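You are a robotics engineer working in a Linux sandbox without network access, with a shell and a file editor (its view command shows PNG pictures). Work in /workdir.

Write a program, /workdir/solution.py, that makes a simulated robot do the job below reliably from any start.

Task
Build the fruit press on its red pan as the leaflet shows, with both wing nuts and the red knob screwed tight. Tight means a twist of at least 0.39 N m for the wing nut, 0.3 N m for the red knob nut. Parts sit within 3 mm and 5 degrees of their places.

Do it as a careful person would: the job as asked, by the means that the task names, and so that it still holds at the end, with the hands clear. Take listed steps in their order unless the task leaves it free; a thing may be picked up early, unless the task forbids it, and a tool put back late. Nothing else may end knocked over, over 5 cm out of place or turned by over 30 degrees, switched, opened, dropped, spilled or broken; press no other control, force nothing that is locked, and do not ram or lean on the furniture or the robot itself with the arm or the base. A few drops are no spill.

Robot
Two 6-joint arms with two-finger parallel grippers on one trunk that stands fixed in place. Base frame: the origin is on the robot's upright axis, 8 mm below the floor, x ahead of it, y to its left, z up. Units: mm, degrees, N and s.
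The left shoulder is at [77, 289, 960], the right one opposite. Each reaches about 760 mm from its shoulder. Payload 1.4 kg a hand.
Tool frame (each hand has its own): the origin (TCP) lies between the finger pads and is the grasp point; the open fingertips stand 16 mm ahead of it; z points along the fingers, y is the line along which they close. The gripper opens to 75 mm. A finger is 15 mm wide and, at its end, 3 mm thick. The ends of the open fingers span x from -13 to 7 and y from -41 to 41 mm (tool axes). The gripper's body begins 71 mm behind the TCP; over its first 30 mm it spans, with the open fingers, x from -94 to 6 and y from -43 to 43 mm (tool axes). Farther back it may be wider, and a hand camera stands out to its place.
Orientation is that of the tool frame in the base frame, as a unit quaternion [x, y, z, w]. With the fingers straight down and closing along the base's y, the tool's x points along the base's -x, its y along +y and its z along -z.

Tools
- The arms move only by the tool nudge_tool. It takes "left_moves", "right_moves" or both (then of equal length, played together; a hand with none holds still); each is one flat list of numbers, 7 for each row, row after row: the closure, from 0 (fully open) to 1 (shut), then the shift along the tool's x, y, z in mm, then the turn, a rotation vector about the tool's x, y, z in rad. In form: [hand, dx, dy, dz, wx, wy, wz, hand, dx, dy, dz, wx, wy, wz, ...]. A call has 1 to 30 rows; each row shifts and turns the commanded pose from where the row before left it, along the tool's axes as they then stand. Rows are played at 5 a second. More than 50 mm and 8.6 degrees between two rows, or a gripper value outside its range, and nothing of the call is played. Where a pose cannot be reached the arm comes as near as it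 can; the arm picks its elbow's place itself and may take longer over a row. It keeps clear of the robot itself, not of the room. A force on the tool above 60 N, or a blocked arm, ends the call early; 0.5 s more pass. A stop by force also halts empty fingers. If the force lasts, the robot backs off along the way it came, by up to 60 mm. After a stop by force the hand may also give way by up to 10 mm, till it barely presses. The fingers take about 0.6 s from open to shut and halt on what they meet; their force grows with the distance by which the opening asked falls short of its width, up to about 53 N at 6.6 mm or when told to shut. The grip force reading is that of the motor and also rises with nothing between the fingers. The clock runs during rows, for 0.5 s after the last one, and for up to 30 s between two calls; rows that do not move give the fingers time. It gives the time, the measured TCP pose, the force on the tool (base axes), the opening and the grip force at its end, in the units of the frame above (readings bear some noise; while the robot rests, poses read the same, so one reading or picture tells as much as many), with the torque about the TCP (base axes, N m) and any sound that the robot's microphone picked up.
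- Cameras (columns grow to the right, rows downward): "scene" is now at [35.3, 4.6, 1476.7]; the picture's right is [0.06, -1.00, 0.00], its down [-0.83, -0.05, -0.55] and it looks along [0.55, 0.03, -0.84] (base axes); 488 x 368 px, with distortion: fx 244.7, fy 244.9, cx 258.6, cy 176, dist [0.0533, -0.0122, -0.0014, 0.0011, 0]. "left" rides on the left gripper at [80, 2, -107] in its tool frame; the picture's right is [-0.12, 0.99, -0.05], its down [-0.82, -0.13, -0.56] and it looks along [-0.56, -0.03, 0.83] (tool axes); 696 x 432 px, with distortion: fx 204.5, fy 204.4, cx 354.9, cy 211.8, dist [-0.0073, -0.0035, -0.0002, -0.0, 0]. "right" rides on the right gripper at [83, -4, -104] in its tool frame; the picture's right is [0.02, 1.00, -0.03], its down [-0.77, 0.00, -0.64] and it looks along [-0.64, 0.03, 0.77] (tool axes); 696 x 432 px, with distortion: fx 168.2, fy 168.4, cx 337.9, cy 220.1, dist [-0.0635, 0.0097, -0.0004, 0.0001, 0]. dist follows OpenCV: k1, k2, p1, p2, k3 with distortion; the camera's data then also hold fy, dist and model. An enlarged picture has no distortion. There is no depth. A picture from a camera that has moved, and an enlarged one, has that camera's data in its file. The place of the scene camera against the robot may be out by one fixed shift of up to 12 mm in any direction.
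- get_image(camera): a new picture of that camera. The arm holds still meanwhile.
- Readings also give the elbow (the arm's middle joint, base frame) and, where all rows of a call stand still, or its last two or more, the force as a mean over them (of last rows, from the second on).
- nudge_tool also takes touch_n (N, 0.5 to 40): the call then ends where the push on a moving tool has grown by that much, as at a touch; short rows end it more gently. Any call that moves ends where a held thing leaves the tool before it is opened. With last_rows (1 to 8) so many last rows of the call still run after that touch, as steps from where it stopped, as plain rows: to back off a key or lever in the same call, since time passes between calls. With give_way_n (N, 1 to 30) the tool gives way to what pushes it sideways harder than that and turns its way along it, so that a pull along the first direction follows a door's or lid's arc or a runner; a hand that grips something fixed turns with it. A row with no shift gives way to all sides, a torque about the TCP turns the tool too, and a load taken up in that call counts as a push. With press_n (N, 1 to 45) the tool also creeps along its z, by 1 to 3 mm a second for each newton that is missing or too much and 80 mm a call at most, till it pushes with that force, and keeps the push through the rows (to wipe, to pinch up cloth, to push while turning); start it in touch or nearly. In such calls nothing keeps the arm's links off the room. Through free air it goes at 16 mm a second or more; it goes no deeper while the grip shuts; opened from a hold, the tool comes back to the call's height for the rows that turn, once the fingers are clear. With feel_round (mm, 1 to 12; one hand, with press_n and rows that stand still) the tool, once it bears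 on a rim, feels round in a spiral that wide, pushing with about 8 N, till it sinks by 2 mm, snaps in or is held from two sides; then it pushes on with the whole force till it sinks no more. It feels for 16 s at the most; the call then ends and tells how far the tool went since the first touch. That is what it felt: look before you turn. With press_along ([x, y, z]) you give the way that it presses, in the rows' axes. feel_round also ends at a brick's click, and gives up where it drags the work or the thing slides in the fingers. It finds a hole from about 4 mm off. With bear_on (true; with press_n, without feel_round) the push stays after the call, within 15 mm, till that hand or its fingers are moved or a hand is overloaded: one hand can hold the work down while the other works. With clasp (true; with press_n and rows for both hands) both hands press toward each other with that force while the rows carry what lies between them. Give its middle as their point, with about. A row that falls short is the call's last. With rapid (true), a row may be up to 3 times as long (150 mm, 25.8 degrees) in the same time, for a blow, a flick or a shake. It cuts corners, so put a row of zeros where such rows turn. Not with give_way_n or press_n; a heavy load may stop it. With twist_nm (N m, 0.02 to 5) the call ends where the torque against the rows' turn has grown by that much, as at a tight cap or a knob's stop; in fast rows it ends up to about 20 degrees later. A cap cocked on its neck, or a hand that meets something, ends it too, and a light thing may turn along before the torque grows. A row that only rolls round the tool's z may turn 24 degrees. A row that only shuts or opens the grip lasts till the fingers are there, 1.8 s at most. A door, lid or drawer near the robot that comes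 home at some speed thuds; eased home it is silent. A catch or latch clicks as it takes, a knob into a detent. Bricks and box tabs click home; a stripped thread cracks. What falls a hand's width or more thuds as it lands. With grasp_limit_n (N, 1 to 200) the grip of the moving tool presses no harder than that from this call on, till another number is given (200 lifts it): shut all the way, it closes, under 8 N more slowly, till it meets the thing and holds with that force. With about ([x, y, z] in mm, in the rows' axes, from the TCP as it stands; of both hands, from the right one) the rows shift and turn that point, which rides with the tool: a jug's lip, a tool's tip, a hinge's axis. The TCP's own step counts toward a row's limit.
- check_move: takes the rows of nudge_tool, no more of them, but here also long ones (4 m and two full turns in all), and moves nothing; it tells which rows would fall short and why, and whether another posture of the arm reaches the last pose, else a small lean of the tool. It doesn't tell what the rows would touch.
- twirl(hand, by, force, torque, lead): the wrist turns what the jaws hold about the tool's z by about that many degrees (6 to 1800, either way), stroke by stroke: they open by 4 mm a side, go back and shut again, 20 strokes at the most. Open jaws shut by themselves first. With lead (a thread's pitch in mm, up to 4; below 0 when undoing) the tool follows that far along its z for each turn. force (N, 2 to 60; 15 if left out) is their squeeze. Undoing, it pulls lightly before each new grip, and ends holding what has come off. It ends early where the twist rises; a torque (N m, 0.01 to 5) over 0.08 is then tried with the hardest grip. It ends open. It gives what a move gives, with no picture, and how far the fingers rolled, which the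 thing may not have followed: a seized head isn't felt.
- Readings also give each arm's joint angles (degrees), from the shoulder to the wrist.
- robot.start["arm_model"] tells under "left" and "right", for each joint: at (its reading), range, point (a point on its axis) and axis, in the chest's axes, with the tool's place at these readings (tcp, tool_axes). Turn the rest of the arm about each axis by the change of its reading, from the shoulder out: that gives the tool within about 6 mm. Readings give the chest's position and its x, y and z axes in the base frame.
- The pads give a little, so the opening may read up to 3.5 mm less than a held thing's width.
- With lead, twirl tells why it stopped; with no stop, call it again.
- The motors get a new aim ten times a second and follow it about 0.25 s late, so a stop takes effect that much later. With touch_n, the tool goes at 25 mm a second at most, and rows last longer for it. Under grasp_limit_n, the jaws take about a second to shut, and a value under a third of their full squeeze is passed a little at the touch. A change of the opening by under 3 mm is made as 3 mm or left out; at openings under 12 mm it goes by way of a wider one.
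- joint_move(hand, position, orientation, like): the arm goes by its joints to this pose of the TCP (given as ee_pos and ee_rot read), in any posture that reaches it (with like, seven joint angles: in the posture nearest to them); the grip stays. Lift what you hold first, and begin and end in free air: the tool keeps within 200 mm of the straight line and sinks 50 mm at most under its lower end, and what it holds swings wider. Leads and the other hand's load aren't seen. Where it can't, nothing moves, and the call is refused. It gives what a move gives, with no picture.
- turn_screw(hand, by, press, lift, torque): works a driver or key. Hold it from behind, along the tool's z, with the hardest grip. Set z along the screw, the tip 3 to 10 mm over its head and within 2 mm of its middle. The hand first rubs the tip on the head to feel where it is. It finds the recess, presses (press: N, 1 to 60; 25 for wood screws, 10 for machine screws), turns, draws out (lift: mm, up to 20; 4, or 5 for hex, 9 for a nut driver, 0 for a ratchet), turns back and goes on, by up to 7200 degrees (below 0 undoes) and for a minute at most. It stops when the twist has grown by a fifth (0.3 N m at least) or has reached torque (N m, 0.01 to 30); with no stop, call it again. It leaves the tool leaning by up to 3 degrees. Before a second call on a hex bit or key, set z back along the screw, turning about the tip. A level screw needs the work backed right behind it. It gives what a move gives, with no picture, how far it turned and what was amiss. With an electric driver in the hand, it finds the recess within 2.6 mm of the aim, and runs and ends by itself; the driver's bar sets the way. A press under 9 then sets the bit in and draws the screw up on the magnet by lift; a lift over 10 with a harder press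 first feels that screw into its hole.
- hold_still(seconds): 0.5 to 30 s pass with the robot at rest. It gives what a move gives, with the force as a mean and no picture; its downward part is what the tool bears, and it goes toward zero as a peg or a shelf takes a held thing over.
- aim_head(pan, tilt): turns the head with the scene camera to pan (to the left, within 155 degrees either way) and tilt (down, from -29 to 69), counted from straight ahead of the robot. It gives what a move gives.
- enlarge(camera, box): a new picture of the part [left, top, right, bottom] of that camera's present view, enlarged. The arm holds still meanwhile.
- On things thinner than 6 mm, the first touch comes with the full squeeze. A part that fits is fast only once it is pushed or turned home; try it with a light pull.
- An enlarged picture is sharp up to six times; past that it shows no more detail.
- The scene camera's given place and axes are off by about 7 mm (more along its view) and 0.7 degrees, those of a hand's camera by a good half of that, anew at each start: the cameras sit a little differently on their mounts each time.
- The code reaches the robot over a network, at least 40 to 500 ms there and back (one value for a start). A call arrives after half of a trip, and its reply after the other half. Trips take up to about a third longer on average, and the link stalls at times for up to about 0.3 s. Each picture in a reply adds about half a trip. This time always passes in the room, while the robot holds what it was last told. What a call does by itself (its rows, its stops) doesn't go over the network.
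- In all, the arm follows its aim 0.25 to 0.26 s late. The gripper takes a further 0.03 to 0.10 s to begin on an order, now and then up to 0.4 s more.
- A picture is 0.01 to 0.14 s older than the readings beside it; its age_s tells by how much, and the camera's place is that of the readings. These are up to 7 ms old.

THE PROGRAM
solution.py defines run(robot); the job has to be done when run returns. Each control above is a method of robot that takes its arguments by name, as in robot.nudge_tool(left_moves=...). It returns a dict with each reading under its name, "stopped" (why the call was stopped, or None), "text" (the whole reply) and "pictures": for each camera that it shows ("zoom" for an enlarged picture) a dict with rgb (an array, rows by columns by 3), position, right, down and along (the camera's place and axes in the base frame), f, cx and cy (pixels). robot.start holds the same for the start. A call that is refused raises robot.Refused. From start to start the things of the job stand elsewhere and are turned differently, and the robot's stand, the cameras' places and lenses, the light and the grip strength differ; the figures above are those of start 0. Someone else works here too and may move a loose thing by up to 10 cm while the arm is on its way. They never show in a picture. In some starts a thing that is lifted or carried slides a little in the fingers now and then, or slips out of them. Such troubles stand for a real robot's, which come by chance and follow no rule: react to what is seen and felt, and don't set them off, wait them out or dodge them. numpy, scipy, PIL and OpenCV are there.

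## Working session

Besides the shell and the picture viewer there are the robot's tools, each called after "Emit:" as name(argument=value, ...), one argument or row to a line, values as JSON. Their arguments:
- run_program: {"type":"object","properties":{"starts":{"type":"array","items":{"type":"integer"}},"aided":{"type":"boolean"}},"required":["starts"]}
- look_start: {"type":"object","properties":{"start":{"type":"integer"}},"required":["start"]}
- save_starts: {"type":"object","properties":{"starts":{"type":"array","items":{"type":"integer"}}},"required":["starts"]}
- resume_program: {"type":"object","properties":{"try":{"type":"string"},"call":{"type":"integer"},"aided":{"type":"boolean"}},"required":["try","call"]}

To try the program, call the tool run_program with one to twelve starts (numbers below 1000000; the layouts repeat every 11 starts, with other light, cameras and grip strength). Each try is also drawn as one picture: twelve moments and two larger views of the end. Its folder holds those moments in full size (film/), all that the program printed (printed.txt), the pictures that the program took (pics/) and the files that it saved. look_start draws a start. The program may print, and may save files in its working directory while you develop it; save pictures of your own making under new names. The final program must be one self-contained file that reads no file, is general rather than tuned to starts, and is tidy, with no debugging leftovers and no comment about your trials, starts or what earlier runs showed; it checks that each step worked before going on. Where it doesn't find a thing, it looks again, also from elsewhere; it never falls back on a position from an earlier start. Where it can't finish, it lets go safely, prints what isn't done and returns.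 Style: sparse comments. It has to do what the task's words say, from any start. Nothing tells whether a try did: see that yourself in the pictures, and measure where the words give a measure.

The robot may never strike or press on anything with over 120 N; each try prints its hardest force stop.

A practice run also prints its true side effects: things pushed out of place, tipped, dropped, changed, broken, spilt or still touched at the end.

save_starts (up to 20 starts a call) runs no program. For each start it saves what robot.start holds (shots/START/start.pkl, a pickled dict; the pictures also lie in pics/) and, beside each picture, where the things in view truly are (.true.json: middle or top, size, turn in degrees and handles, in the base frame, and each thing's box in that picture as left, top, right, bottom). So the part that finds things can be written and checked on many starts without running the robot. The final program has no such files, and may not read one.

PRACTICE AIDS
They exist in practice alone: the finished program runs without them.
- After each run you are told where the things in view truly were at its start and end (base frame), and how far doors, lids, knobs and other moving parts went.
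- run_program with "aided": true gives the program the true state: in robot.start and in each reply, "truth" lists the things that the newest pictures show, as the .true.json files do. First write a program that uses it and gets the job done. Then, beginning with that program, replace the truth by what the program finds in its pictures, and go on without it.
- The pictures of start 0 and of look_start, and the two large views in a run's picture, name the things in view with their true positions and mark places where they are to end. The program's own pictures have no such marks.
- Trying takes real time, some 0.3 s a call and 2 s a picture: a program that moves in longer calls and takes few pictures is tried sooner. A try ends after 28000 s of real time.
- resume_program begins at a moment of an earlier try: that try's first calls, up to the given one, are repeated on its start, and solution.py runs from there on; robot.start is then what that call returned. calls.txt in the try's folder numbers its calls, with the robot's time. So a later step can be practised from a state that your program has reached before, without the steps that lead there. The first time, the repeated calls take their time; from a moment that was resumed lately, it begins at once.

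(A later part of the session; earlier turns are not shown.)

```bash
cd /workdir && cat src/plan.py && cat src/main.py && cat tmp/t13.py tmp/fake.py tmp/d6.py
```

```text
CELL, CORNER, CELLS = 1.5, np.array([-90.0, -750.0]), np.array([720, 1000])
MARGINS = [1.5, 3, 4.5, 7.5, 12, 18, 30, 42]
CRAMP = np.array([12, 5, 2.2, 0.7, 0])
PAD = np.array([-0.75, 0, 9.1])
LEDGE, DETOUR, GAPE, RIM_GAPE, ELBOW_ROOM = 16.0, 4.0, 16.0, 22.0, 35.0
WALL = np.array([-110, 610, 0])
TILTS, LEANS, AZIMUTHS = (np.radians(np.arange(*span)) for span in [(-30, 91, 7.5), (0, 90, 7.5), (0, 360, 5)])


class Relief:
    """The heights of everything on the table and of the wall beyond its left end, widened by each of the margins."""

    def __init__(self, world, but=None, bare=None, more=()):
        heights, ledges = (np.full(CELLS, world.table + z, np.float32) for z in (TRAY, LEDGE))
        if bare is not None:
            corners = apply(bare, but.shape.corners)
            middle, radius = cv2.minEnclosingCircle(self.cells(corners)[:, ::-1].astype(np.float32))
            for ground in heights, ledges:
                cv2.circle(ground, np.int32(middle), int(radius + 22 / CELL), corners[:, 2].min(), -1)
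        for point in world.clutter[np.argsort(world.clutter[:, 2])]:
            cv2.circle(heights, self.cells(point)[::-1], int(14 / CELL), point[2] + 4, -1)
        for shape, place in [(PLINTH, world.plinth), *world.blocks(but), *more]:
            for solid in shape.solids:
                self.stamp(heights, solid, place)
        x, y = self.cells(world.pan.home[:3, 3] + WALL)
        heights[x:, y:], self.maps = 2000, []
        for step in np.diff([0, *MARGINS]) / CELL:
            disc = norm(np.moveaxis(np.mgrid[-step:step + 1, -step:step + 1], 0, -1)) < step + 0.3
            heights = cv2.dilate(heights, disc.astype(np.uint8))
            self.maps.append(heights.ravel())
            heights = np.maximum(heights, ledges)

    @staticmethod
    def cells(points):
        return np.clip(((points[..., :2] - CORNER) / CELL + 0.5).astype(np.int32), 0, CELLS - 1)

    def stamp(self, heights, solid, place):
        cells = self.cells(apply(place, solid.corners))
        window = tuple(slice(a, b + 1) for a, b in zip(cells.min(axis=0), cells.max(axis=0)))
        planes = solid.planes @ inv(place)
        rise = np.where(np.abs(planes[:, 2]) < 1e-4, 1e-4, planes[:, 2])
        z = (0.4 - (np.moveaxis(np.mgrid[window], 0, -1) * CELL + CORNER) @ planes[:, :2].T - planes[:, 3]) / rise
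        top, bottom = z[..., rise > 0].min(axis=-1), z[..., rise < 0].max(axis=-1)
        heights[window] = np.maximum(heights[window], np.where(top > bottom, top - 0.4, 0))

    def excess(self, points, levels):
        """For each level of margin, how far each set of points must rise to be clear."""
        cells = self.cells(points) @ [CELLS[1], 1]
        return np.array([(self.maps[level][cells] - points[..., 2]).max(axis=-1) for level in levels])

    def lift(self, arm, tools, points, levels):
        """The same for tool poses, with points that ride on the tool, and with the arm."""
        placed = points @ np.swapaxes(tools[:, :3, :3], 1, 2) + tools[:, None, :3, 3]
        return np.maximum(self.excess(placed, levels) + 1.5, np.max(self.excess(arm.links(tools), [-2, -1]) + [[44], [30]], axis=0))


def ajar(width):
    return max(width + 6, 12.5)


class Grasp(NamedTuple):
    """The tool in the part's frame once the jaws have shut, and before that, as they may turn the part."""
    tool: np.ndarray
    width: float
    approach: np.ndarray
    opening: float
    cost: float


class Hold(NamedTuple):
    """Where to pinch a part: the height of the fingertips, the width there, and the hand's azimuth in degrees."""
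    low: float
    width: float
    cost: float = 0.0
    azimuth: float = 0.0
    at: tuple = (0, 0)
    twist: float = 0.0


def band_holds(radius, width, depths):
    return [Hold(low, width, cost + abs(along) / 10, flat + side, turned([radius, along, 0], np.radians(flat))[:2])
            for flat in (45, 90, 135) for side in (-90, 90) for along in (-9, 0, 9) for low, cost in depths]


def stave_holds(low, cost):
    return ([Hold(low, 11, cost + abs(x) / 8, at=(x, 0)) for x in (-7, 0, 7)] +
            [Hold(low, 11, cost + 1 + abs(twist) / 7, twist=twist) for twist in (-36, -24, -12, 12, 24, 36)] +
            [Hold(low, 31.6, cost + 0.5, 90)])


HOLDS = {
    "ring": band_holds(52.2, 17.6, [(4, 0)]),
    "hoop": band_holds(60.55, 2.7, [(6, 0), (8, 0.7)]),
    "stave": stave_holds(72, 0) + stave_holds(80, 1) + [Hold(84, 11, 3), Hold(84, 31.6, 3, 90), Hold(68, 31.6, 4, 90, (0, -5.5))],
    "long sleeve": [Hold(40, 17.5), Hold(47, 17.5, 0.7), Hold(32, 17.5, 4, at=(-2.5, 0))],
    "short sleeve": [Hold(21, 17.5), Hold(28, 17.5, 0.7), Hold(21, 17.5, 4, at=(-2.5, 0))],
    "plate": [Hold(100, 20.4), Hold(106, 20.4, 1), Hold(80, 20.4, 4)],
    "beam": [Hold(70, 11), Hold(70, 11, 0, 90), Hold(5, 31.4, 1)],
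    "nut": [Hold(3, 18.8, abs(skew) / 9, skew) for skew in (-17, 0, 17)] +
           [Hold(3, 18.8, 4 + twist / 8, 19 * way, twist=twist * way) for twist in (12, 24, 36) for way in (-1, 1)] +
           [Hold(10, 42, 3 + (skew / 10) ** 2, 90 + skew) for skew in (-24, -12, 0, 12, 24)],
    "handle": [Hold(2.6, 8.2, 0, azimuth, (24, 0)) for azimuth in (0, 180)],
    "knob": [Hold(5, 29.5)],
}
SPAN = {"nut": 42.0, "knob": 29.5}


def grasp_at(hold, tilt, size):
    axes = leaning(np.radians(hold.azimuth), tilt)
    pad = np.r_[hold.at, hold.low] * size + UP * 6.4 * (np.cos(tilt) + abs(np.sin(tilt)))
    tool, width = pose(pad - axes @ PAD, axes), hold.width * size
    return Grasp(tool, width, upright([0, 0, 0], np.radians(hold.twist)) @ tool,
                 max(width + 11, 16) + 0.5 * abs(hold.twist), hold.cost + 1.5 * tilt ** 2)


def grasps(holds, shape, size, palm):
    """The grasps in which only the pads meet the part."""
    for hold, tilt in itertools.product(holds, TILTS):
        grasp = grasp_at(hold, tilt, size)
        shut, wide = [min(shape.distance(apply(at, finger.skin)).min() for finger, at in jaws(tool, width))
                      for tool, width in ((grasp.tool, grasp.width), (grasp.approach, grasp.opening))]
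        if shut > -0.8 and wide > 0.5 and shape.distance(apply(grasp.tool, palm.skin)).min() > 5:
            yield grasp._replace(cost=grasp.cost + 4 * max(0, -shut) + 0.7 * max(0, 3.5 - wide))


def twins(kind, shape):
    """The turns that leave a part looking the same."""
    count = SYMMETRY.get(kind, 24)
    spins = upright([0, 0, 0], np.arange(count) * 2 * np.pi / count)
    if kind in REVERSIBLE:
        return np.vstack([spins, spins @ pose(UP * shape.corners[:, 2].max(), rot_x(np.pi))])
    return spins


def rate(arm, relief, tools, opening, rise, drop=0.0):
    """What it costs to come straight down by rise to each tool pose, and how far above it to let go."""
    cost, short = np.full(len(tools), np.inf), np.zeros(len(tools))
    margin = np.minimum(arm.margin(tools), arm.margin(raised(tools, rise)) + 3)
    usable = np.flatnonzero((margin > 3) & (tools[:, 2, 2] < 0.1))
    points = arm.skin(opening)
    for some in np.array_split(usable, len(usable) // 100 + 1):
        lift = relief.lift(arm, tools[some], points, range(len(CRAMP))).clip(0)
        price = np.where(lift > drop, np.inf, CRAMP[:, None] + 3 * lift / (drop + 3))
        cost[some] = price.min(axis=0) + (18 - margin[some]).clip(0) ** 2 / 45
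        short[some] = lift[price.argmin(axis=0), np.arange(len(some))]
    return cost, short


class Reach(NamedTuple):
    """For each of a list of grasps, the best way for an arm to hold a part at one place."""
    cost: np.ndarray
    part: np.ndarray
    short: np.ndarray


def reach(arm, relief, places, tools, openings, rise, drop=0.0):
    tools, openings = np.array(tools), np.array(openings)
    best = Reach(np.zeros(len(tools)), np.zeros(tools.shape), np.zeros(len(tools)))
    for opening in np.unique(openings):
        some = np.flatnonzero(openings == opening)
        rated = rate(arm, relief, (places @ tools[some, None]).reshape(-1, 4, 4), opening, rise, drop)
        cost, short = np.reshape(rated, (2, len(some), -1))
        pick = np.arange(len(some)), cost.argmin(axis=1)
        best.cost[some], best.part[some], best.short[some] = cost[pick], places[pick[1]], short[pick]
    return best


class Move(NamedTuple):
    cost: float
    arm: Arm
    thing: Thing
    grasp: Grasp
    source: np.ndarray
    target: np.ndarray
    short: float


class Planner:
    """Chooses arm, grasp and part for one kind of part."""

    def __init__(self, rig, world, kind):
        self.arms, self.world = list(rig.arms.values()), world
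        self.grasps = list(grasps(HOLDS[kind], world.shapes[kind], world.size, self.arms[0].palm))
        self.twins = twins(kind, world.shapes[kind])

    def picks(self, relief, place):
        """Jaws that turn a part between the rails of a tray would turn the tray too."""
        picks = {arm: reach(arm, relief, place @ self.twins, [g.approach for g in self.grasps],
                            [g.opening for g in self.grasps], 35) for arm in self.arms}
        racked = any(norm(gap(place, thing.home)[:3]) < 10 for thing in self.world.of("stave")
                     if thing.home[2, 3] > self.world.table + TRAY / 2)
        for pick in picks.values() if racked else ():
            pick.cost[:] += [20 * norm(gap(g.approach, g.tool)[3:]) for g in self.grasps]
        return picks

    def puts(self, relief, place, entry=20.0, drop=0.0):
        return {arm: reach(arm, relief, place @ self.twins, [g.tool for g in self.grasps],
                           [ajar(g.width) for g in self.grasps], entry + 15, drop) for arm in self.arms}

    def join(self, thing, picks, puts):
        total = np.array([picks[arm].cost + puts[arm].cost + [g.cost for g in self.grasps] for arm in self.arms])
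        which, k = np.unravel_index(total.argmin(), total.shape)
        arm = self.arms[which]
        return Move(total.min() + self.world.doubt(thing.kind, thing.pose), arm, thing, self.grasps[k],
                    picks[arm].part[k], puts[arm].part[k], puts[arm].short[k])

    def shun(self, grasp):
        """Makes a grasp that has failed, and those like it, dearer."""
        self.grasps = [g._replace(cost=g.cost + 2 * (norm(gap(g.approach, grasp.approach)[3:]) < 0.15)) for g in self.grasps]

    def next_move(self, things, seat):
        """The best move towards the seat, and whether it ends there or at a stop where the grasp is changed."""
        puts = self.puts(Relief(self.world), self.world.pan.pose @ seat.place, seat.entry, seat.drop)
        picks = {thing: self.picks(Relief(self.world, thing, thing.pose), thing.pose) for thing in things}
        best = min((self.join(thing, picks[thing], puts) for thing in things), key=lambda move: move.cost)
        cost, direct = best.cost, True
        if cost > DETOUR + 3:
            thing = min(things, key=lambda t: min((r.cost + [g.cost for g in self.grasps]).min() for r in picks[t].values()))
            for relief, place in stops(self.world, thing):
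                first = self.join(thing, picks[thing], self.puts(relief, place))
                total = first.cost + DETOUR
                if total < cost and (total := total + self.join(thing, self.picks(relief, place), puts).cost) < cost:
                    best, cost, direct = first, total, False
        if not np.isfinite(cost):
            raise Trouble(f"no arm can bring a {seat.kind} to its place")
        return best, direct

    def order(self, group):
        """The seats in an order that leaves room for the fingers: the reverse of taking the easiest out first."""
        world, order = self.world, []
        standing = {Thing(seat.kind, world.shapes[seat.kind], world.pan.pose @ seat.place): seat for seat in group}

        def effort(thing):
            relief = Relief(world, more=[(other.shape, other.pose) for other in standing if other is not thing])
            puts = self.puts(relief, thing.pose, standing[thing].entry, standing[thing].drop)
            return min((r.cost + [g.cost for g in self.grasps]).min() for r in puts.values())

        while standing:
            order.insert(0, standing.pop(min(standing, key=effort)))
        return order


class Sweep(NamedTuple):
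    """A stroke on a nut: the tilt of the fingers, and the azimuths between which they swing."""
    cost: float
    tilt: float
    low: float
    high: float


def turning_grasp(kind, tilt, size):
    """On a wing nut the fingers reach equally far to both sides, so that both wings can bear on them."""
    return grasp_at(Hold(4.7, 18.8, at=(13 * tilt - 6.5, 0)) if kind == "nut" else Hold(6, 29.5), tilt, size)


def turning_costs(arm, world, thing):
    """Tool poses on a nut, by tilt and azimuth, and what each costs."""
    relief, round_about = Relief(world, thing), upright((world.pan.pose @ thing.seat.place)[:3, 3], AZIMUTHS)
    tools = np.vstack([round_about @ turning_grasp(thing.kind, tilt, world.size).tool for tilt in LEANS])
    cost = rate(arm, relief, tools, SPAN[thing.kind] * world.size + GAPE, 30)[0] + 1.5 * LEANS.repeat(len(AZIMUTHS)) ** 2
    cost[np.isinf(rate(arm, relief, tools, turning_grasp(thing.kind, 0, world.size).width, 0)[0])] = np.inf
    return tools, cost


def best_sweep(costs, counts, starts=0.0, play=0.0):
    """The best stroke of so many notches; by azimuth, starts is the cost of beginning there and play the notches lost."""
    sweeps = []
    for count in counts:
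        worst = np.max([np.roll(costs, k, axis=1) for k in range(count + 1)], axis=0)
        worst += starts + 70 / np.maximum(count - play, 1.5)
        tilt, high = np.unravel_index(worst.argmin(), worst.shape)
        sweeps.append(Sweep(worst.min(), LEANS[tilt], AZIMUTHS[high] - AZIMUTHS[count], AZIMUTHS[high]))
    return min(sweeps)


def free_sweep(costs, kind):
    return best_sweep(costs, (18, 36) if kind == "nut" else (10, 14, 18, 24, 30, 36))


def firm_sweep(costs, kind, yaw):
    """A stroke for tightening; friction alone won't do for a wing nut, so its wings have to trail the fingers."""
    if kind != "nut":
        return best_sweep(costs, (6, 10))
    trail = (np.degrees(yaw - AZIMUTHS) + 15) % 180 - 15
    return best_sweep(costs, (3, 5, 7, 10, 14), np.interp(trail, [35, 60, 90, 100], [0, 4, 30, 200]), (25 - trail).clip(0) / 5)


def rim_grasps(size):
    """Tool poses in the pan's frame that pinch the straight parts of its rim."""
    spots = [upright([0, 0, 0], k * np.pi / 2) @ pose([out * size, along * size, 3.3], rot_y(lean))
             for k, (out, half) in enumerate([(114.3, 33), (76.5, 72)] * 2) for along in (-half, half) for lean in (0, 0.1, 0.2)]
    return np.vstack([spots @ grasp_at(Hold(0, 0, 0, side), tilt, size).tool
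                      for side in (-90, 90) for tilt in np.radians(np.arange(-15, 58, 3))])


class Share(NamedTuple):
    """An arm's hold on the pan's rim, and what each pose on a nut then costs the other arm."""
    cost: float
    holder: Arm
    rim: np.ndarray
    costs: np.ndarray


def share_out(holder, world, thing):
    """The best way for this arm to hold the pan while the other turns the nut, if there is one."""
    shares, tools, at = [], world.pan.pose @ rim_grasps(world.size), (world.pan.pose @ thing.seat.place)[:3, 3]
    cost = rate(holder, Relief(world), tools, RIM_GAPE, 35)[0] + 15 * np.abs(tools[:, 2, 1])
    cost -= norm((tools @ [0, 0, -100, 1])[:, :2] - at[:2]) / 40
    turning, effort = turning_costs(holder.other, world, thing)
    usable = np.isfinite(effort)
    while np.isfinite(cost.min()) and usable.any():
        k, total = cost.argmin(), effort.copy()
        room = np.minimum(*[holder.other.room(raised(turning[usable], rise), holder.balls(tools[k])) for rise in (0, 30)])
        total[usable] += np.where(room < ELBOW_ROOM, np.inf, (2 - room / ELBOW_ROOM).clip(0) * 2)
        total = total.reshape(len(LEANS), -1)
        firm = np.mean([firm_sweep(total, thing.kind, yaw).cost for yaw in turns(thing.kind, 15)])
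        free = min(free_sweep(total, thing.kind).cost, 500)
        shares.append(Share(cost[k] + free + firm, holder, inv(world.pan.pose) @ tools[k], total))
        cost[norm((tools - tools[k]) @ [0, 0, -100, 1]) < 15] = np.inf
    return min((share for share in shares if np.isfinite(share.cost)), key=lambda share: share.cost, default=None)


def stops(world, thing):
    """Free places, well apart and near the pan, where a part could be stood; each with the relief to judge it by."""
    radius = norm(thing.shape.corners[:, :2]).max()
    footprint = np.vstack([polygon(r, 0, 16) for r in np.linspace(0, radius, 5)])
    spots = np.vstack([world.flats, world.clearings]) if radius < 30 else world.clearings[:3 if radius < 60 else 2]
    spots = spots[np.argsort(norm(spots - world.pan.at * [0.8, 0.3, 1]))]
    crowded = Relief(world, thing).excess((spots * [1, 1, 0] + UP * (world.table + LEDGE + 1))[:, None] + footprint, [6])[0] > 0
    chosen = []
    for spot in spots[~crowded] if thing.kind != "beam" else ():
        if len(chosen) < 7 and all(norm(spot - other) > 70 for other in chosen):
            chosen.append(spot)
            relief = Relief(world, thing, pose(spot))
            for yaw in turns(thing.kind, 22.5):
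                yield relief, upright(spot, yaw)


def refuge(world, move, grip):
    """Where to leave a held part: at a free place or else where it was found, and upright if the arm can hold it so."""
    thing, grips = move.thing, [grip, move.grasp.tool]
    options = [(np.inf, move.source, move.grasp.tool)]
    for relief, place in itertools.chain(stops(world, thing), [(Relief(world, thing, thing.home), thing.home)]):
        best = reach(move.arm, relief, place @ twins(thing.kind, thing.shape), grips, [ajar(move.grasp.width)] * 2, 35, 3)
        options += zip(best.cost + [0, 12] + 5 * (place is thing.home), best.part, grips)
        if best.cost[0] < 3:
            break
    _, level, tool = min(options, key=lambda option: option[0])
    place = level @ tool @ inv(grip)
    return raised(place, apply(level, thing.shape.corners)[:, 2].min() - apply(place, thing.shape.corners)[:, 2].min())


def prod(rig, world, thing):
    """Which arm pushes a leaning stave upright with its shut fingertips, and from which tool pose to which."""
    top = thing.shape.corners[:, 2].max() * UP
    there = apply(world.pan.pose @ thing.seat.place, top)
    way = unit((there - apply(thing.pose, top)) * [1, 1, 0])
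    axes = np.vstack([leaning(AZIMUTHS[::2], tilt) for tilt in TILTS[2:-3]])
    fingers = np.vstack([apply(at, shape.skin) for shape, at in jaws(pose(-PAD), 0)]) @ np.swapaxes(axes, 1, 2)
    low = fingers[..., 2].min(axis=1)
    tip, ahead = [np.where(fingers[..., 2] < low[:, None] + depth, fingers @ way, -np.inf).max(axis=1) for depth in (4, 8)]
    middle = there - np.outer(ahead + 7, way) - np.outer(low + 8, UP)
    ends = np.vstack([pose(middle + aside * np.cross(UP, way), axes) @ pose(-PAD) for aside in (0, -11, 11)])
    starts, reliefs, arms = pose(-14 * way) @ ends, [Relief(world), Relief(world, thing)], list(rig.arms.values())
    costs = np.add.outer([0, 2, 2], ahead - tip).ravel() + [
        sum(rate(arm, relief, tools, 0, 25)[0] for relief, tools in zip(reliefs, (starts, ends))) for arm in arms]
    if np.isinf(costs.min()):
        raise Trouble("no arm can reach the stave that leans")
    which, k = np.unravel_index(costs.argmin(), costs.shape)
    return arms[which], starts[k], ends[k]


def drawn_in(arm, tools):
    """The nearest poses that the arm can reach."""
    q = arm.posture(tools)[0]
    q += np.outer((JOINT_LOW[2] + arm.offset[2] - q[:, 2]).clip(0), [0, -0.5, 1, -0.5, 0, 0])
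    return arm.base @ fk(arm.hand, q.clip(JOINT_LOW + arm.offset, JOINT_HIGH + arm.offset))


def route(arm, relief, balls, start, end, points):
    """Rows that go up from one tool pose, over everything, and down to another."""
    for level, aside in (5, 0), (4, 0), (3, 0), (3, 30), (3, -30), (2, 0), (2, 30), (2, -30):
        if rows := arch(arm, relief, balls, start, end, points, level, aside):
            return rows
    raise Trouble("there is no clear way for the arm")


def arch(arm, relief, balls, start, end, points, level, aside):
    columns, heights = [], np.arange(0, 330, 15)
    for tool in start, end:
        stack = drawn_in(arm, pose(np.outer(np.interp(heights, [30, 90], [0, aside]), [0, 1, 0])) @ raised(tool, heights))
        tight, free = relief.lift(arm, stack, points, [0, level])
        blocked = (tight > 0) & (norm(stack[:, :2, 3] - tool[:2, 3]) > 1.5)
        stack = stack[:np.argmax(np.r_[False, blocked[1:], True])]
        columns.append([stack[:k + 1] for k in np.flatnonzero(free[:len(stack)] < -1.5 * level)[::-1][::2]])
    detours = [(a, b, bow) for a, b in itertools.product(*columns) for bow in (0, 0.15, 0.3, 0.5)]
    along = np.linspace(0, 1, 45)[:, None]
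    for up, down, bow in sorted(detours, key=lambda d: len(d[0]) + len(d[1]) + 20 * d[2]):
        hump = np.array([0, -bow, bow / 3, 0, 0, 0])
        path = lambda a, b, s: a + s * (b - a) + 4 * s * (1 - s) * hump
        tools = arm.base @ fk(arm.hand, path(arm.posture(up[-1])[0], arm.posture(down[-1])[0], along))
        room = arm.room(np.vstack([up, tools, down]), balls)
        if (relief.lift(arm, tools, points, [level]).max() < -1.5 * level and
                room.min() > min(ELBOW_ROOM, room[0], room[-len(down)]) - 8):
            up, down = [np.array([arm.joints_for(tool) for tool in column]) for column in ([start, *up[1:]], [end, *down[1:]])]
            return arm.through(up) + arm.rows(functools.partial(path, up[-1], down[-1])) + arm.through(down[::-1])
    return None


def facing(arm, world, spots, azimuths, point):
    """Tool poses at the spots, and how badly the hand's camera sees the point from each."""
    tools = np.vstack([pose(spot, leaning(azimuths, tilt)) for spot in spots for tilt in np.radians([35, 43, 51, 59])])
    seen = unit((inv(tools) @ np.r_[point, 1])[:, :3] - arm.mount[:3, 3])
    cramped = Relief(world).lift(arm, tools, arm.skin(75)[::9], [6])[0] > -10
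    return tools, norm(seen - unit([-0.35, 0, 1])) + (10 - arm.margin(tools)).clip(0) + 20 * cramped


def lookout(arm, world, work=()):
    """A tool pose to one side, above everything, with a view of the press and clear of the other arm's way between two poses."""
    spots = [[x, np.clip(world.pan.at[1] - SIDE[arm.hand] * aside, -600, 600), world.table + 310]
             for x in (240, 290, 340) for aside in range(380, 700, 60)]
    tools, cost = facing(arm, world, spots, SIDE[arm.hand] * np.radians(np.arange(10, 90, 8)), world.pan.at + 90 * UP)
    cost += norm(tools[:, :3, 3] - world.pan.at) / 300
    if len(work):
        other = arm.other
        ends = other.posture(drawn_in(other, raised(np.array(work), 150)))[0]
        for tool in [work[0], *other.base @ fk(other.hand, np.linspace(*ends, 4))]:
            cost += (2 * ELBOW_ROOM - arm.room(tools, other.balls(tool))).clip(0) / 20
    return tools[cost.argmin()]


def vantage(arm, world, point, side):
    """A tool pose above everything, with a closer view of a point from one side."""
    x, y, _ = point - base_of(arm.hand)
    azimuths = np.arctan2(y, x) + side * np.linspace(0.2, 0.9, 6)
    spots = [np.maximum(point - turned([back, 0, -290], azimuths[3]), [200, -600, 0]) for back in range(0, 400, 50)]
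    tools, cost = facing(arm, world, spots, azimuths, point)
    return tools[cost.argmin()]


class Seat(NamedTuple):
    """Where a part belongs in the pan's frame, how far above that it enters, and from how high it may be let go."""
    kind: str
    place: np.ndarray
    entry: float
    drop: float


def seats(size):
    def seat(kind, x, z, top, drop, turn=0.0, yaw=0.0):
        return Seat(kind, upright([0, 0, 0], turn) @ upright([x * size, 0, z * size], yaw), (top - z) * size, drop)

    return [[seat("ring", 0, 0, ROD_TOP, 6)],
            [seat("stave", 52.2, 3, 16.3, 6, k * np.pi / 4, np.pi / 2) for k in range(8)],
            [seat("long sleeve", x, 10.6, ROD_TOP, 45) for x in (-ROD, ROD)],
            [seat("hoop", 0, 71.9, ROD_TOP, 23)],
            [seat("plate", 0, 0, 96, 3)],
            [seat("short sleeve", x, 89, ROD_TOP, 10) for x in (-ROD, ROD)],
            [seat("beam", 0, 132.4, ROD_TOP, 3)],
            [seat("nut", x, 146.4, ROD_TOP, 2) for x in (-ROD, ROD)],
            [seat("handle", 0, 200.7, 224.4, 2)],
            [seat("knob", 0, 213.1, 224.4, 2)]]


def finish(job, planner, seat):
    """Fills a seat, and screws its part tight if it is a nut."""
    if all(thing.seat is not seat for thing in job.world.things):
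        job.fill(planner, seat)
    if seat.kind in TIGHT:
        Screwing(job, next(thing for thing in job.world.things if thing.seat is seat)).run()


def run(robot):
    job, undone = Job(robot), [seat.kind for group in seats(1) for seat in group]
    try:
        job.persist(job.survey)
        for group in seats(job.world.size):
            planner = Planner(job.rig, job.world, group[0].kind)
            for seat in planner.order(group):
                job.persist(lambda: finish(job, planner, seat))
                job.persist(job.straighten)
                undone.pop(0)
    except Trouble as trouble:
        print(f"The press is not finished, as {trouble}. Not done: {', '.join(undone)}.")
    if job.world.things:
        with contextlib.suppress(Trouble):
            job.persist(job.free_hands)
def run(robot):
    job=begin(robot); w=job.world
    try:
        if not w.things: job.persist(job.survey)
        else:
            if job.last or job.move: job.recover()
            job.stand_by(); job.persist(job.straighten)
        for group in seats(w.size):
            kind=group[0].kind; P=Planner(job.rig,w,kind); todo=[]
            for s in group:
                own=[t for t in w.of(kind) if t.seat and np.allclose(t.seat.place,s.place)]
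                if not own: todo.append(s)
                elif kind in TIGHT and gap(own[0].pose,w.pan.pose@s.place)[2]>1.5: own[0].seat=s; job.persist(lambda: finish(job,P,s))
            for seat in P.order(todo): job.persist(lambda: finish(job,P,seat)); job.persist(job.straighten)
            if 'extra' in globals(): extra(job,kind)
        print('ALL DONE',SPY.n,SPY.t)
        job.free_hands()
    except Exception as e:
        log(traceback.format_exc()); print('FAILED',repr(e)); save(job)
    if w.things:
        V=job.eyes.look(apply(w.pan.pose,w.press().corners)); keep('end',w.pan,Fit(w.pan.pose,0,0,1))
import sys; sys.path.insert(0,'/workdir/dev')
import os; os.chdir('/workdir/tmp'); exec(open('/workdir/solution.py').read())
S=pickle.load(open('/workdir/runs/031_start11/state627.pkl','rb'))
class R:
    start=None; Refused=KeyError
SPY=Spy(R); JOB=job=restore(SPY,S); SPY.last={'left_gripper_force':0,'right_gripper_force':0}; N=[0]
def frun(s,joints,rest=1,opening=None,**k):
    for q in joints: s.spared(q)
    s.q=s.wish=joints[-1]
    if opening is not None: s.closure=1-opening/75; s.width=max(opening,5); N[0]+=opening==0
    s.torque=UP*(0.1*max(0,N[0]-3)); s.force=0*UP
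Arm.run=frun; Eyes.seated=lambda s,t,*a:Fit(job.world.pan.pose@t.seat.place,1,1,1)
t=[t for t in job.world.of('nut') if t.seat][0]
Screwing(job,t).run(); probe(job,t,True)
import sys,time,glob; sys.path.insert(0,'dev')
from look import *
for L in range(11):
    rig,w=offline(L); S=seats(w.size)
    for g,group in enumerate(S):
        for seat,t in zip(group,w.of(group[0].kind)): t.seat=seat; t.pose=w.pan.pose@seat.place
        if g not in (7,9): continue
        for t in w.of(group[0].kind):
            sh=[s for a in rig.arms.values() if (s:=share_out(a,w,t))]
            free=' '.join('%s %.0f/%.0f t%.0f'%(s.holder.other.hand[0],s.cost,(f:=free_sweep(s.costs,t.kind)).cost,np.degrees(f.tilt)) for s in sh)
            firm=np.array([[firm_sweep(s.costs,t.kind,y).cost for y in turns(t.kind,10)] for s in sh])
            print(L,t.kind,free.ljust(30),' '.join('%.0f'%x for x in firm.min(0)),flush=True)
```

```bash
cd /workdir && cat src/job.py
```

```text
CAMERAS = ("scene", *SIDE)
HOVER, ATTEMPTS = 8.0, 7
THREAD = {"nut": 5.0, "knob": 5.0}


class Eyes:
    """Everything that is found out by looking."""

    def __init__(self, rig, world):
        self.rig, self.world = rig, world
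        self.bench = box_around(rig, "scene", self.space([[230, -600], [850, 600]]), 6)

    def space(self, area):
        return np.vstack([oblong(*np.ravel(area, "F"), self.world.table + z) for z in (0, 90)])

    def overview(self):
        return mosaic(self.rig, *self.bench, 950)

    def survey(self):
        rig, world = self.rig, self.world
        world.things.clear()
        shots, scene = tour(rig), self.overview()
        world.clutter = calibrate(rig, shots, scene)
        for arm, _, _, view in shots:
            tool = view.pose @ inv(arm.mount)
            view.blocks = jaws(tool, arm.width) + [(arm.palm, tool)]
        views = [scene] + [view for _, _, _, view in shots]
        world.find_plinth(views)
        for view in views:
            view.blocks.append((PLINTH, world.plinth))
        world.find_pan(scene, views)
        rig.rebase(world.level(views))
        for kinds in ALIKE[:3]:
            world.find(kinds, views, BENCH, 0.4)
        rig.rebase(world.level(views))
        for least, spare in (0.47, 5), (0.36, 25):
            for kinds in ALIKE:
                world.find(kinds, views, BENCH, least, spare)
        return views

    def blocks(self):
        return [(PLINTH, self.world.plinth)] + [block for arm in self.rig.arms.values() for block in arm.blocks()]

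    def look(self, points, names=CAMERAS):
        """Enlarged views of the points from those cameras that face them."""
        rig, views, blocks = self.rig, [], self.blocks()
        for name in names:
            x, y, depth = apply(inv(rig.camera(name)), points.mean(axis=0))
            if name == "scene" or np.all(np.abs([x, y]) * rig.lens[name]["f"] < 0.6 * depth * np.array(rig.lens[name]["size"])):
                views.append(enlarged(rig, name, *box_around(rig, name, points, 6)))
                views[-1].blocks = blocks
        return views

    def anchor(self, views, far=False):
        """Follows the press if it has moved, and corrects each view so that the press fits it."""
        world = self.world
        press, blocks, place = world.press(), world.blocks(*world.built()), world.pan.pose
        places = place @ upright([0, 0, 0], np.radians(np.arange(-45, 46, 3) if far else [0, -2, 2, -4, 4]))
        starts = [place, *hunches(press, places, views, *((3, 42, 3) if far else (1.5, 10, 2)), blocks)]
        spread = [5, 5, 0.5 if len(views) == len(CAMERAS) else 0.01, 1e-4, 1e-4, 0.05]
        fit = likeliest(press, starts, views, spread, blocks, widths=(3, 2, 1.2, 0.7)[not far:])
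        if fit.quality < 0.35 - 0.03 * world.doubt("pan", place):
            world.letdowns.append(("pan", place))
            raise Trouble("the press is not where it was")
        if norm(gap(fit.pose, place) * [1, 1, 1, 0, 0, 90]) > 1.6 and fit.seen > 0.3:
            world.move_press(place := fit.pose)
        for view in () if far else views:
            seen = refine(press, place, [view], [0.8] * 3 + [0.004] * 3, blocks, (2.5, 1.5, 0.8, 0.5), view.pose)
            view.pose = place @ inv(seen.pose) @ view.pose
        return fit

    def in_hand(self, arm, thing, views, scope):
        """Where a held part is; it can only have slid and turned between the pads."""
        frame, blocks = arm.tool() @ pose(PAD), self.world.blocks(thing)
        step = 2.5 / norm(thing.corners() - frame[:3, 3]).max()
        places = frame @ pose(r=rot_y(np.arange(-5 * scope, 5 * scope + 1) * step)) @ inv(frame) @ thing.pose
        starts = [*raised(thing.pose, [0, -2.5, -5]),
                  *hunches(thing.shape, places, views, 1.2, 4 + 6 * scope, 2 + scope, blocks, frame[:3, ::2].T)]
        return likeliest(thing.shape, starts, views, [3, 1.5, 3, 0.03, 0.06, 0.03], blocks, frame=frame)

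    def standing(self, thing, views):
        """Where a part is that should be within a few millimetres of its last place."""
        blocks, places, lean = self.world.blocks(thing), thing.variants(1), 0.03 if tipped(thing.pose) else 0.004
        starts = [thing.pose, *hunches(thing.shape, places, views, 1.2, 5, 2, blocks)]
        return likeliest(thing.shape, starts, views, [2, 2, 0.7, lean, lean, 0.1 if len(places) > 1 else 1e-4], blocks)

    def seated(self, thing, spot, names=CAMERAS):
        """Where a part is that should have slid down to a spot on the press."""
        place, own = self.world.pan.pose @ spot, inv(self.world.pan.pose) @ thing.pose
        views = self.look(np.vstack([apply(place, thing.shape.corners) - 15 * UP, thing.corners() + 25 * UP]), names)
        self.anchor(views)
        place, own, blocks = self.world.pan.pose @ spot, self.world.pan.pose @ own, self.world.blocks(thing)
        starts = [*raised(place, np.arange(0, 26, 2.5)), own]
        if thing.kind == "nut":
            places = (raised(place, np.arange(-1, 9, 1.5))[:, None] @ upright([0, 0, 0], turns("nut", 6))).reshape(-1, 4, 4)
            starts = [own, *places[np.argsort(-scan(thing.shape, places, views, 1.0, 1).max(axis=(1, 2)))[:6]]]
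        return likeliest(thing.shape, starts, views, [0.5, 0.5, 2, 0.02, 0.02, 0.1 if thing.kind == "nut" else 0.02], blocks)

    def askew(self, staves):
        """Those of the staves that have tipped against a wall of their pocket."""
        world, found = self.world, []
        views = self.look(np.vstack([world.pan.corners(), *[thing.around(15) for thing in staves]]))
        self.anchor(views)
        for thing in staves:
            starts = world.pan.pose @ thing.seat.place @ pose(r=rot_x(np.radians([0, -6.5, 6.5])))
            straight, *others = [refine(thing.shape, start, views, [0.5] * 3 + [0.01] * 3, world.blocks(thing)) for start in starts]
            fit = max(others, key=merit)
            if merit(fit) > max(merit(straight) + 0.06, 0.28):
                thing.pose = fit.pose
                found.append(thing)
        return found


class Job:
    def __init__(self, robot):
        self.rig, self.world = Rig(robot), World()
        self.eyes = Eyes(self.rig, self.world)
        self.move = self.grip = self.spot = self.last = None

    def target(self, height=0.0):
        return raised(self.world.pan.pose @ self.spot, height)

    def tips(self, height):
        """Where the points of the held part should be that have to find their way in."""
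        two = self.move.thing.kind in ("ring", "hoop", "beam")
        return apply(self.target(height), [[-ROD, 0, 0], [ROD, 0, 0]] if two else [[0, 0, 0]])

    def holding(self):
        """Follows the held part, and tells whether the jaws still stand at its width."""
        arm = self.move.arm
        self.move.thing.pose = arm.tool() @ inv(self.grip)
        return -5 < arm.width - self.move.grasp.width < 3.5

    def check(self, stopped=None):
        if self.move and not self.holding():
            raise Trouble(f"the {self.move.thing.kind} is not in the fingers as it should be")
        if stopped:
            raise Trouble(f"the arm was stopped ({stopped})")

    def travel(self, arm, target):
        points, load = arm.skin(max(arm.width, 75 * (1 - arm.closure))), None
        if self.move and self.move.arm is arm:
            load = self.move.thing
            points = np.vstack([points, apply(inv(self.grip), load.shape.skin)])
        balls = arm.other.balls(arm.other.tool())
        rows = route(arm, Relief(self.world, load), balls, arm.true_pose(arm.wish), target, points)
        arm.goal = target
        self.check(arm.run(rows))

    def withdraw(self, arm, work=()):
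        if norm(gap(target := lookout(arm, self.world, work), arm.tool())[:3]) > 30:
            self.travel(arm, target)
            arm.open_to(75)

    def stand_by(self):
        across = max(self.rig.arms.values(), key=lambda arm: SIDE[arm.hand] * arm.tool()[1, 3])
        with contextlib.suppress(Trouble):
            self.withdraw(across)
        self.withdraw(across.other)
        self.withdraw(across)

    def descend(self, arm, target, height):
        """Brings the open fingers straight down to a pose."""
        arm.settle(raised(target, height), 1.5)
        free = arm.force
        arm.trim()
        self.check(arm.glide(raised(target, 3), 10))
        for _ in range(3):
            arm.trim()
            self.check(arm.glide(target, 2))
            if norm(arm.miss()) < 2.5 or norm(arm.force - free) > 7:
                break
        if norm(arm.miss()) > 6:
            raise Trouble("the fingers have met something")

    def pick(self, move):
        arm, thing, grasp = move.arm, move.thing, move.grasp
        self.withdraw(arm.other, [move.source @ grasp.tool, move.target @ grasp.tool])
        self.last, thing.pose = move, move.source
        height = thing.corners()[:, 2].max() - apply(thing.pose @ grasp.approach, PAD)[2] + 20
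        arm.open_to(grasp.opening)
        self.travel(arm, raised(thing.pose, height) @ grasp.approach)
        fit = self.eyes.standing(thing, self.eyes.look(thing.around(10), (arm.hand, "scene")))
        if fit.quality < 0.39 - 0.04 * self.world.doubt(thing.kind, thing.pose):
            raise Trouble(f"the {thing.kind} is no longer where it was")
        thing.pose = fit.pose
        self.descend(arm, thing.pose @ grasp.approach, height)
        arm.open_to(0, 2)
        slip = arm.miss() @ arm.goal[:3, :3] * [1, 0, 1]
        self.move, self.grip, self.spot = move, grasp.tool @ pose(-slip), inv(self.world.pan.pose) @ move.target
        if not self.holding():
            self.move = None
            arm.open_to(grasp.opening, 1)
            raise Trouble(f"the fingers have missed the {thing.kind}")
        overhang = self.world.plinth[0, 3] + 12 - thing.corners()[:, 0].min()
        for shift in (8 * UP, [overhang, 0, 4]) if overhang > 0 else ():
            self.check(arm.glide(pose(shift) @ arm.goal, 5))

    def sight(self, anchored=True):
        """Measures how the part sits in the hand, and tells whether it has slid there."""
        arm, thing = self.move.arm, self.move.thing
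        self.check()
        for scope, least in (1, 0.38), (3, 0.25):
            views = self.eyes.look(np.vstack([thing.corners() + scope * shift for shift in [*polygon(12, -25, 4), 5 * UP]]))
            if anchored:
                self.eyes.anchor(views)
            fit = self.eyes.in_hand(arm, thing, views, scope)
            if merit(fit) > least:
                change = gap(pose(-PAD) @ inv(self.grip) @ inv(fit.pose) @ arm.tool() @ pose(PAD), np.eye(4))
                thing.pose, self.grip = fit.pose, inv(fit.pose) @ arm.tool()
                return norm(change * [1, 0, 1, 0, 55, 0]) > 5
        raise Trouble(f"the {thing.kind} can't be seen in the fingers")

    def sink(self, height, speed, within):
        """Lowers the part to a height above its target, shaking it if it hangs; tells whether it got there."""
        arm, tips = self.move.arm, self.tips(height)
        self.check(arm.glide(self.target(height) @ self.grip, speed))
        if -arm.miss(tips)[:, 2].min() > within:
            self.check(arm.shake(tips.mean(axis=0), 4))
        return -arm.miss(tips)[:, 2].min() < within

    def aim(self, height, within=0.8):
        """Holds the part over its target."""
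        self.move.arm.settle(self.target(height) @ self.grip, within, self.tips(height))

    def let_go(self):
        arm, thing, width = self.move.arm, self.move.thing, self.move.grasp.width
        self.move = None
        arm.open_to(ajar(max(width, arm.width)), 1)
        depth = thing.corners()[:, 2].max() - apply(arm.tool(), PAD)[2]
        self.check(arm.glide(drawn_in(arm, raised(arm.goal, [depth + 22]))[0], 10))

    def reachable(self, relief, rise, drop):
        """After a slide in the fingers, how far above its target the part has to be let go."""
        (cost,), (short,) = rate(self.move.arm, relief, self.target([0]) @ self.grip, self.move.grasp.width + 3, rise, drop + 4)
        if np.isinf(cost):
            raise Trouble(f"the {self.move.thing.kind} has slid too far in the fingers")
        return short

    def put_down(self):
        """Stands the part on the table."""
        thing, slid = self.move.thing, False
        self.travel(self.move.arm, self.target(25) @ self.grip)
        with contextlib.suppress(Trouble):
            slid = self.sight(False)
        if slid:
            self.reachable(Relief(self.world, thing, self.target()), 20, 0)
        self.aim(12, 2)
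        self.sink(-2.5, 4, 15)
        self.let_go()
        thing.pose = self.target()

    def insert(self, seat):
        """Feeds the held part into its seat, trying again a little to one side if it lands on an edge."""
        move, short = self.move, self.move.short
        self.travel(move.arm, self.target(seat.entry + HOVER + 6) @ self.grip)
        for probe in np.vstack([np.zeros((2, 3)), polygon(2, 0, 6)[[0, 3, 1, 4, 2, 5]]]):
            if self.sight():
                short = self.reachable(Relief(self.world, move.thing), seat.entry + HOVER, seat.drop)
                self.aim(seat.entry + HOVER, 2)
                self.sight()
            self.grip = pose(probe) @ self.grip
            self.aim(seat.entry + HOVER)
            height = max(seat.entry - 10, short, THREAD.get(seat.kind, 0))
            if self.sink(height, 4, 5):
                break
            self.sink(seat.entry + HOVER, 8, 15)
        else:
            raise Trouble(f"the {seat.kind} doesn't go in")
        end = THREAD.get(seat.kind, short if short > 0.5 else -1.5)
        for height in np.linspace(height, end, int((height - end) / 40) + 2)[1:]:
            if not self.sink(height, 10, 6):
                self.sight()
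                if not self.sink(height, 10, 6):
                    move.arm.relax()
                    break
        self.let_go()

    def fill(self, planner, seat):
        """Brings a part to the seat, by way of a stop if the grasp has to be changed."""
        world = self.world
        loose = [thing for thing in world.of(seat.kind) if not thing.seat]
        if not loose:
            raise Trouble(f"no {seat.kind} is to be found")
        while True:
            move, direct = planner.next_move(loose, seat)
            try:
                self.pick(move)
                if direct:
                    self.insert(seat)
                    break
                self.put_down()
            except Trouble:
                planner.shun(move.grasp)
                raise
        thing, fit = move.thing, self.eyes.seated(move.thing, self.spot)
        thing.pose, doubt = fit.pose, world.doubt(seat.kind, fit.pose)
        if merit(fit) < 0.3 - 0.05 * doubt or world.proud(thing, seat) > 1.5 * THREAD.get(seat.kind, 0) + 2.7 + doubt:
            raise Trouble(f"the {seat.kind} doesn't sit in its place")
        thing.seat, self.last = seat, None
        self.withdraw(move.arm)

    def straighten(self):
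        """Pushes upright any stave that has come to lean."""
        staves = [thing for thing in self.world.of("stave") if thing.seat]
        for _ in range(ATTEMPTS):
            askew = staves and self.eyes.askew(staves)
            if not askew:
                return
            arm, start, end = prod(self.rig, self.world, askew[0])
            self.withdraw(arm.other, [start, end])
            arm.open_to(0)
            self.travel(arm, raised(start, 25))
            self.descend(arm, start, 20)
            self.check(arm.glide(end, 1.5) or arm.glide(start, 8))
            askew[0].pose = self.world.pan.pose @ askew[0].seat.place
            self.withdraw(arm)
        raise Trouble("a stave keeps leaning")

    def free_hands(self):
        """Stands whatever is held on the table and brings both hands clear."""
        if self.move and (self.holding() or self.move.arm.width > 3):
            self.move = self.move._replace(grasp=self.move.grasp._replace(width=self.move.arm.width + 1))
            self.spot = inv(self.world.pan.pose) @ refuge(self.world, self.move, self.grip)
            self.put_down()
        self.move = None
        for arm in self.rig.arms.values():
            if arm.closure == 1 and arm.width > 1:
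                arm.relax()
                arm.open_to(arm.width + 10, 1)
        self.stand_by()

    def seek(self, spots, views):
        """Looks for missing parts around the spots and then all over the table, from afar and from closer by."""
        world, arms = self.world, self.rig.arms
        for spot, side in itertools.product([*spots, *itertools.product((690, 330), (-430, -10, 410))], (0, -1, 1)):
            if not any(map(world.missing, COUNTS)):
                break
            area = (np.array(spot[:2]) + [[-210], [210]]).clip(*BENCH)
            arm = arms["left" if spot[1] > 0 else "right"]
            if side:
                self.withdraw(arm.other)
                self.travel(arm, vantage(arm, world, np.r_[area.mean(axis=0), world.table], side))
            views = views + self.eyes.look(self.eyes.space(area), [arm.hand] if side else SIDE)
            for kinds in ALIKE:
                world.find(kinds, views, area, 0.42, 10, bool(world.backdrop))
        for lying, kinds in itertools.product((bool(world.backdrop), True), ALIKE):
            world.find(kinds, views, BENCH, 0.3, 20, lying)

    def survey(self):
        """Calibrates the arms and finds all parts."""
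        views = self.eyes.survey()
        self.seek([], views)
        for kind in COUNTS:
            if not self.world.of(kind):
                raise Trouble(f"no {kind} is to be found")
        self.world.tidy()
        self.world.find_flats(views[0])
        self.world.remember(views[0])

    def recover(self):
        """Frees the hands, and finds the press and every loose part anew."""
        world, eyes, suspect = self.world, self.eyes, self.last and self.last.thing
        if self.last:
            world.letdowns.append((suspect.kind, self.last.source))
        self.free_hands()
        views = [eyes.overview(), *eyes.look((suspect or world.pan).around(60), SIDE)]
        views[0].blocks, views[0].fresh = eyes.blocks(), world.changes(views[0])
        eyes.anchor(views, far=True)
        lost = []
        for thing in world.loose():
            fit = eyes.standing(thing, views)
            if thing is suspect and fit.quality > 0.55 and fit.seen > 0.15:
                thing.pose = fit.pose
            elif thing is suspect or (fit.quality < 0.4 and fit.seen > 0.5):
                lost.append((thing, fit))
        for thing, _ in lost:
            world.things.remove(thing)
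        self.last = None
        self.seek([thing.at for thing, _ in lost], views)
        world.things += [thing for thing, fit in lost if world.missing(thing.kind) and merit(fit) > 0.2]

    def persist(self, step):
        """Tries a step again, after a new look at everything, until it works."""
        for attempt in range(ATTEMPTS):
            try:
                if attempt and self.world.backdrop:
                    self.recover()
                return step()
            except Trouble:
                if attempt == ATTEMPTS - 1:
                    raise
```

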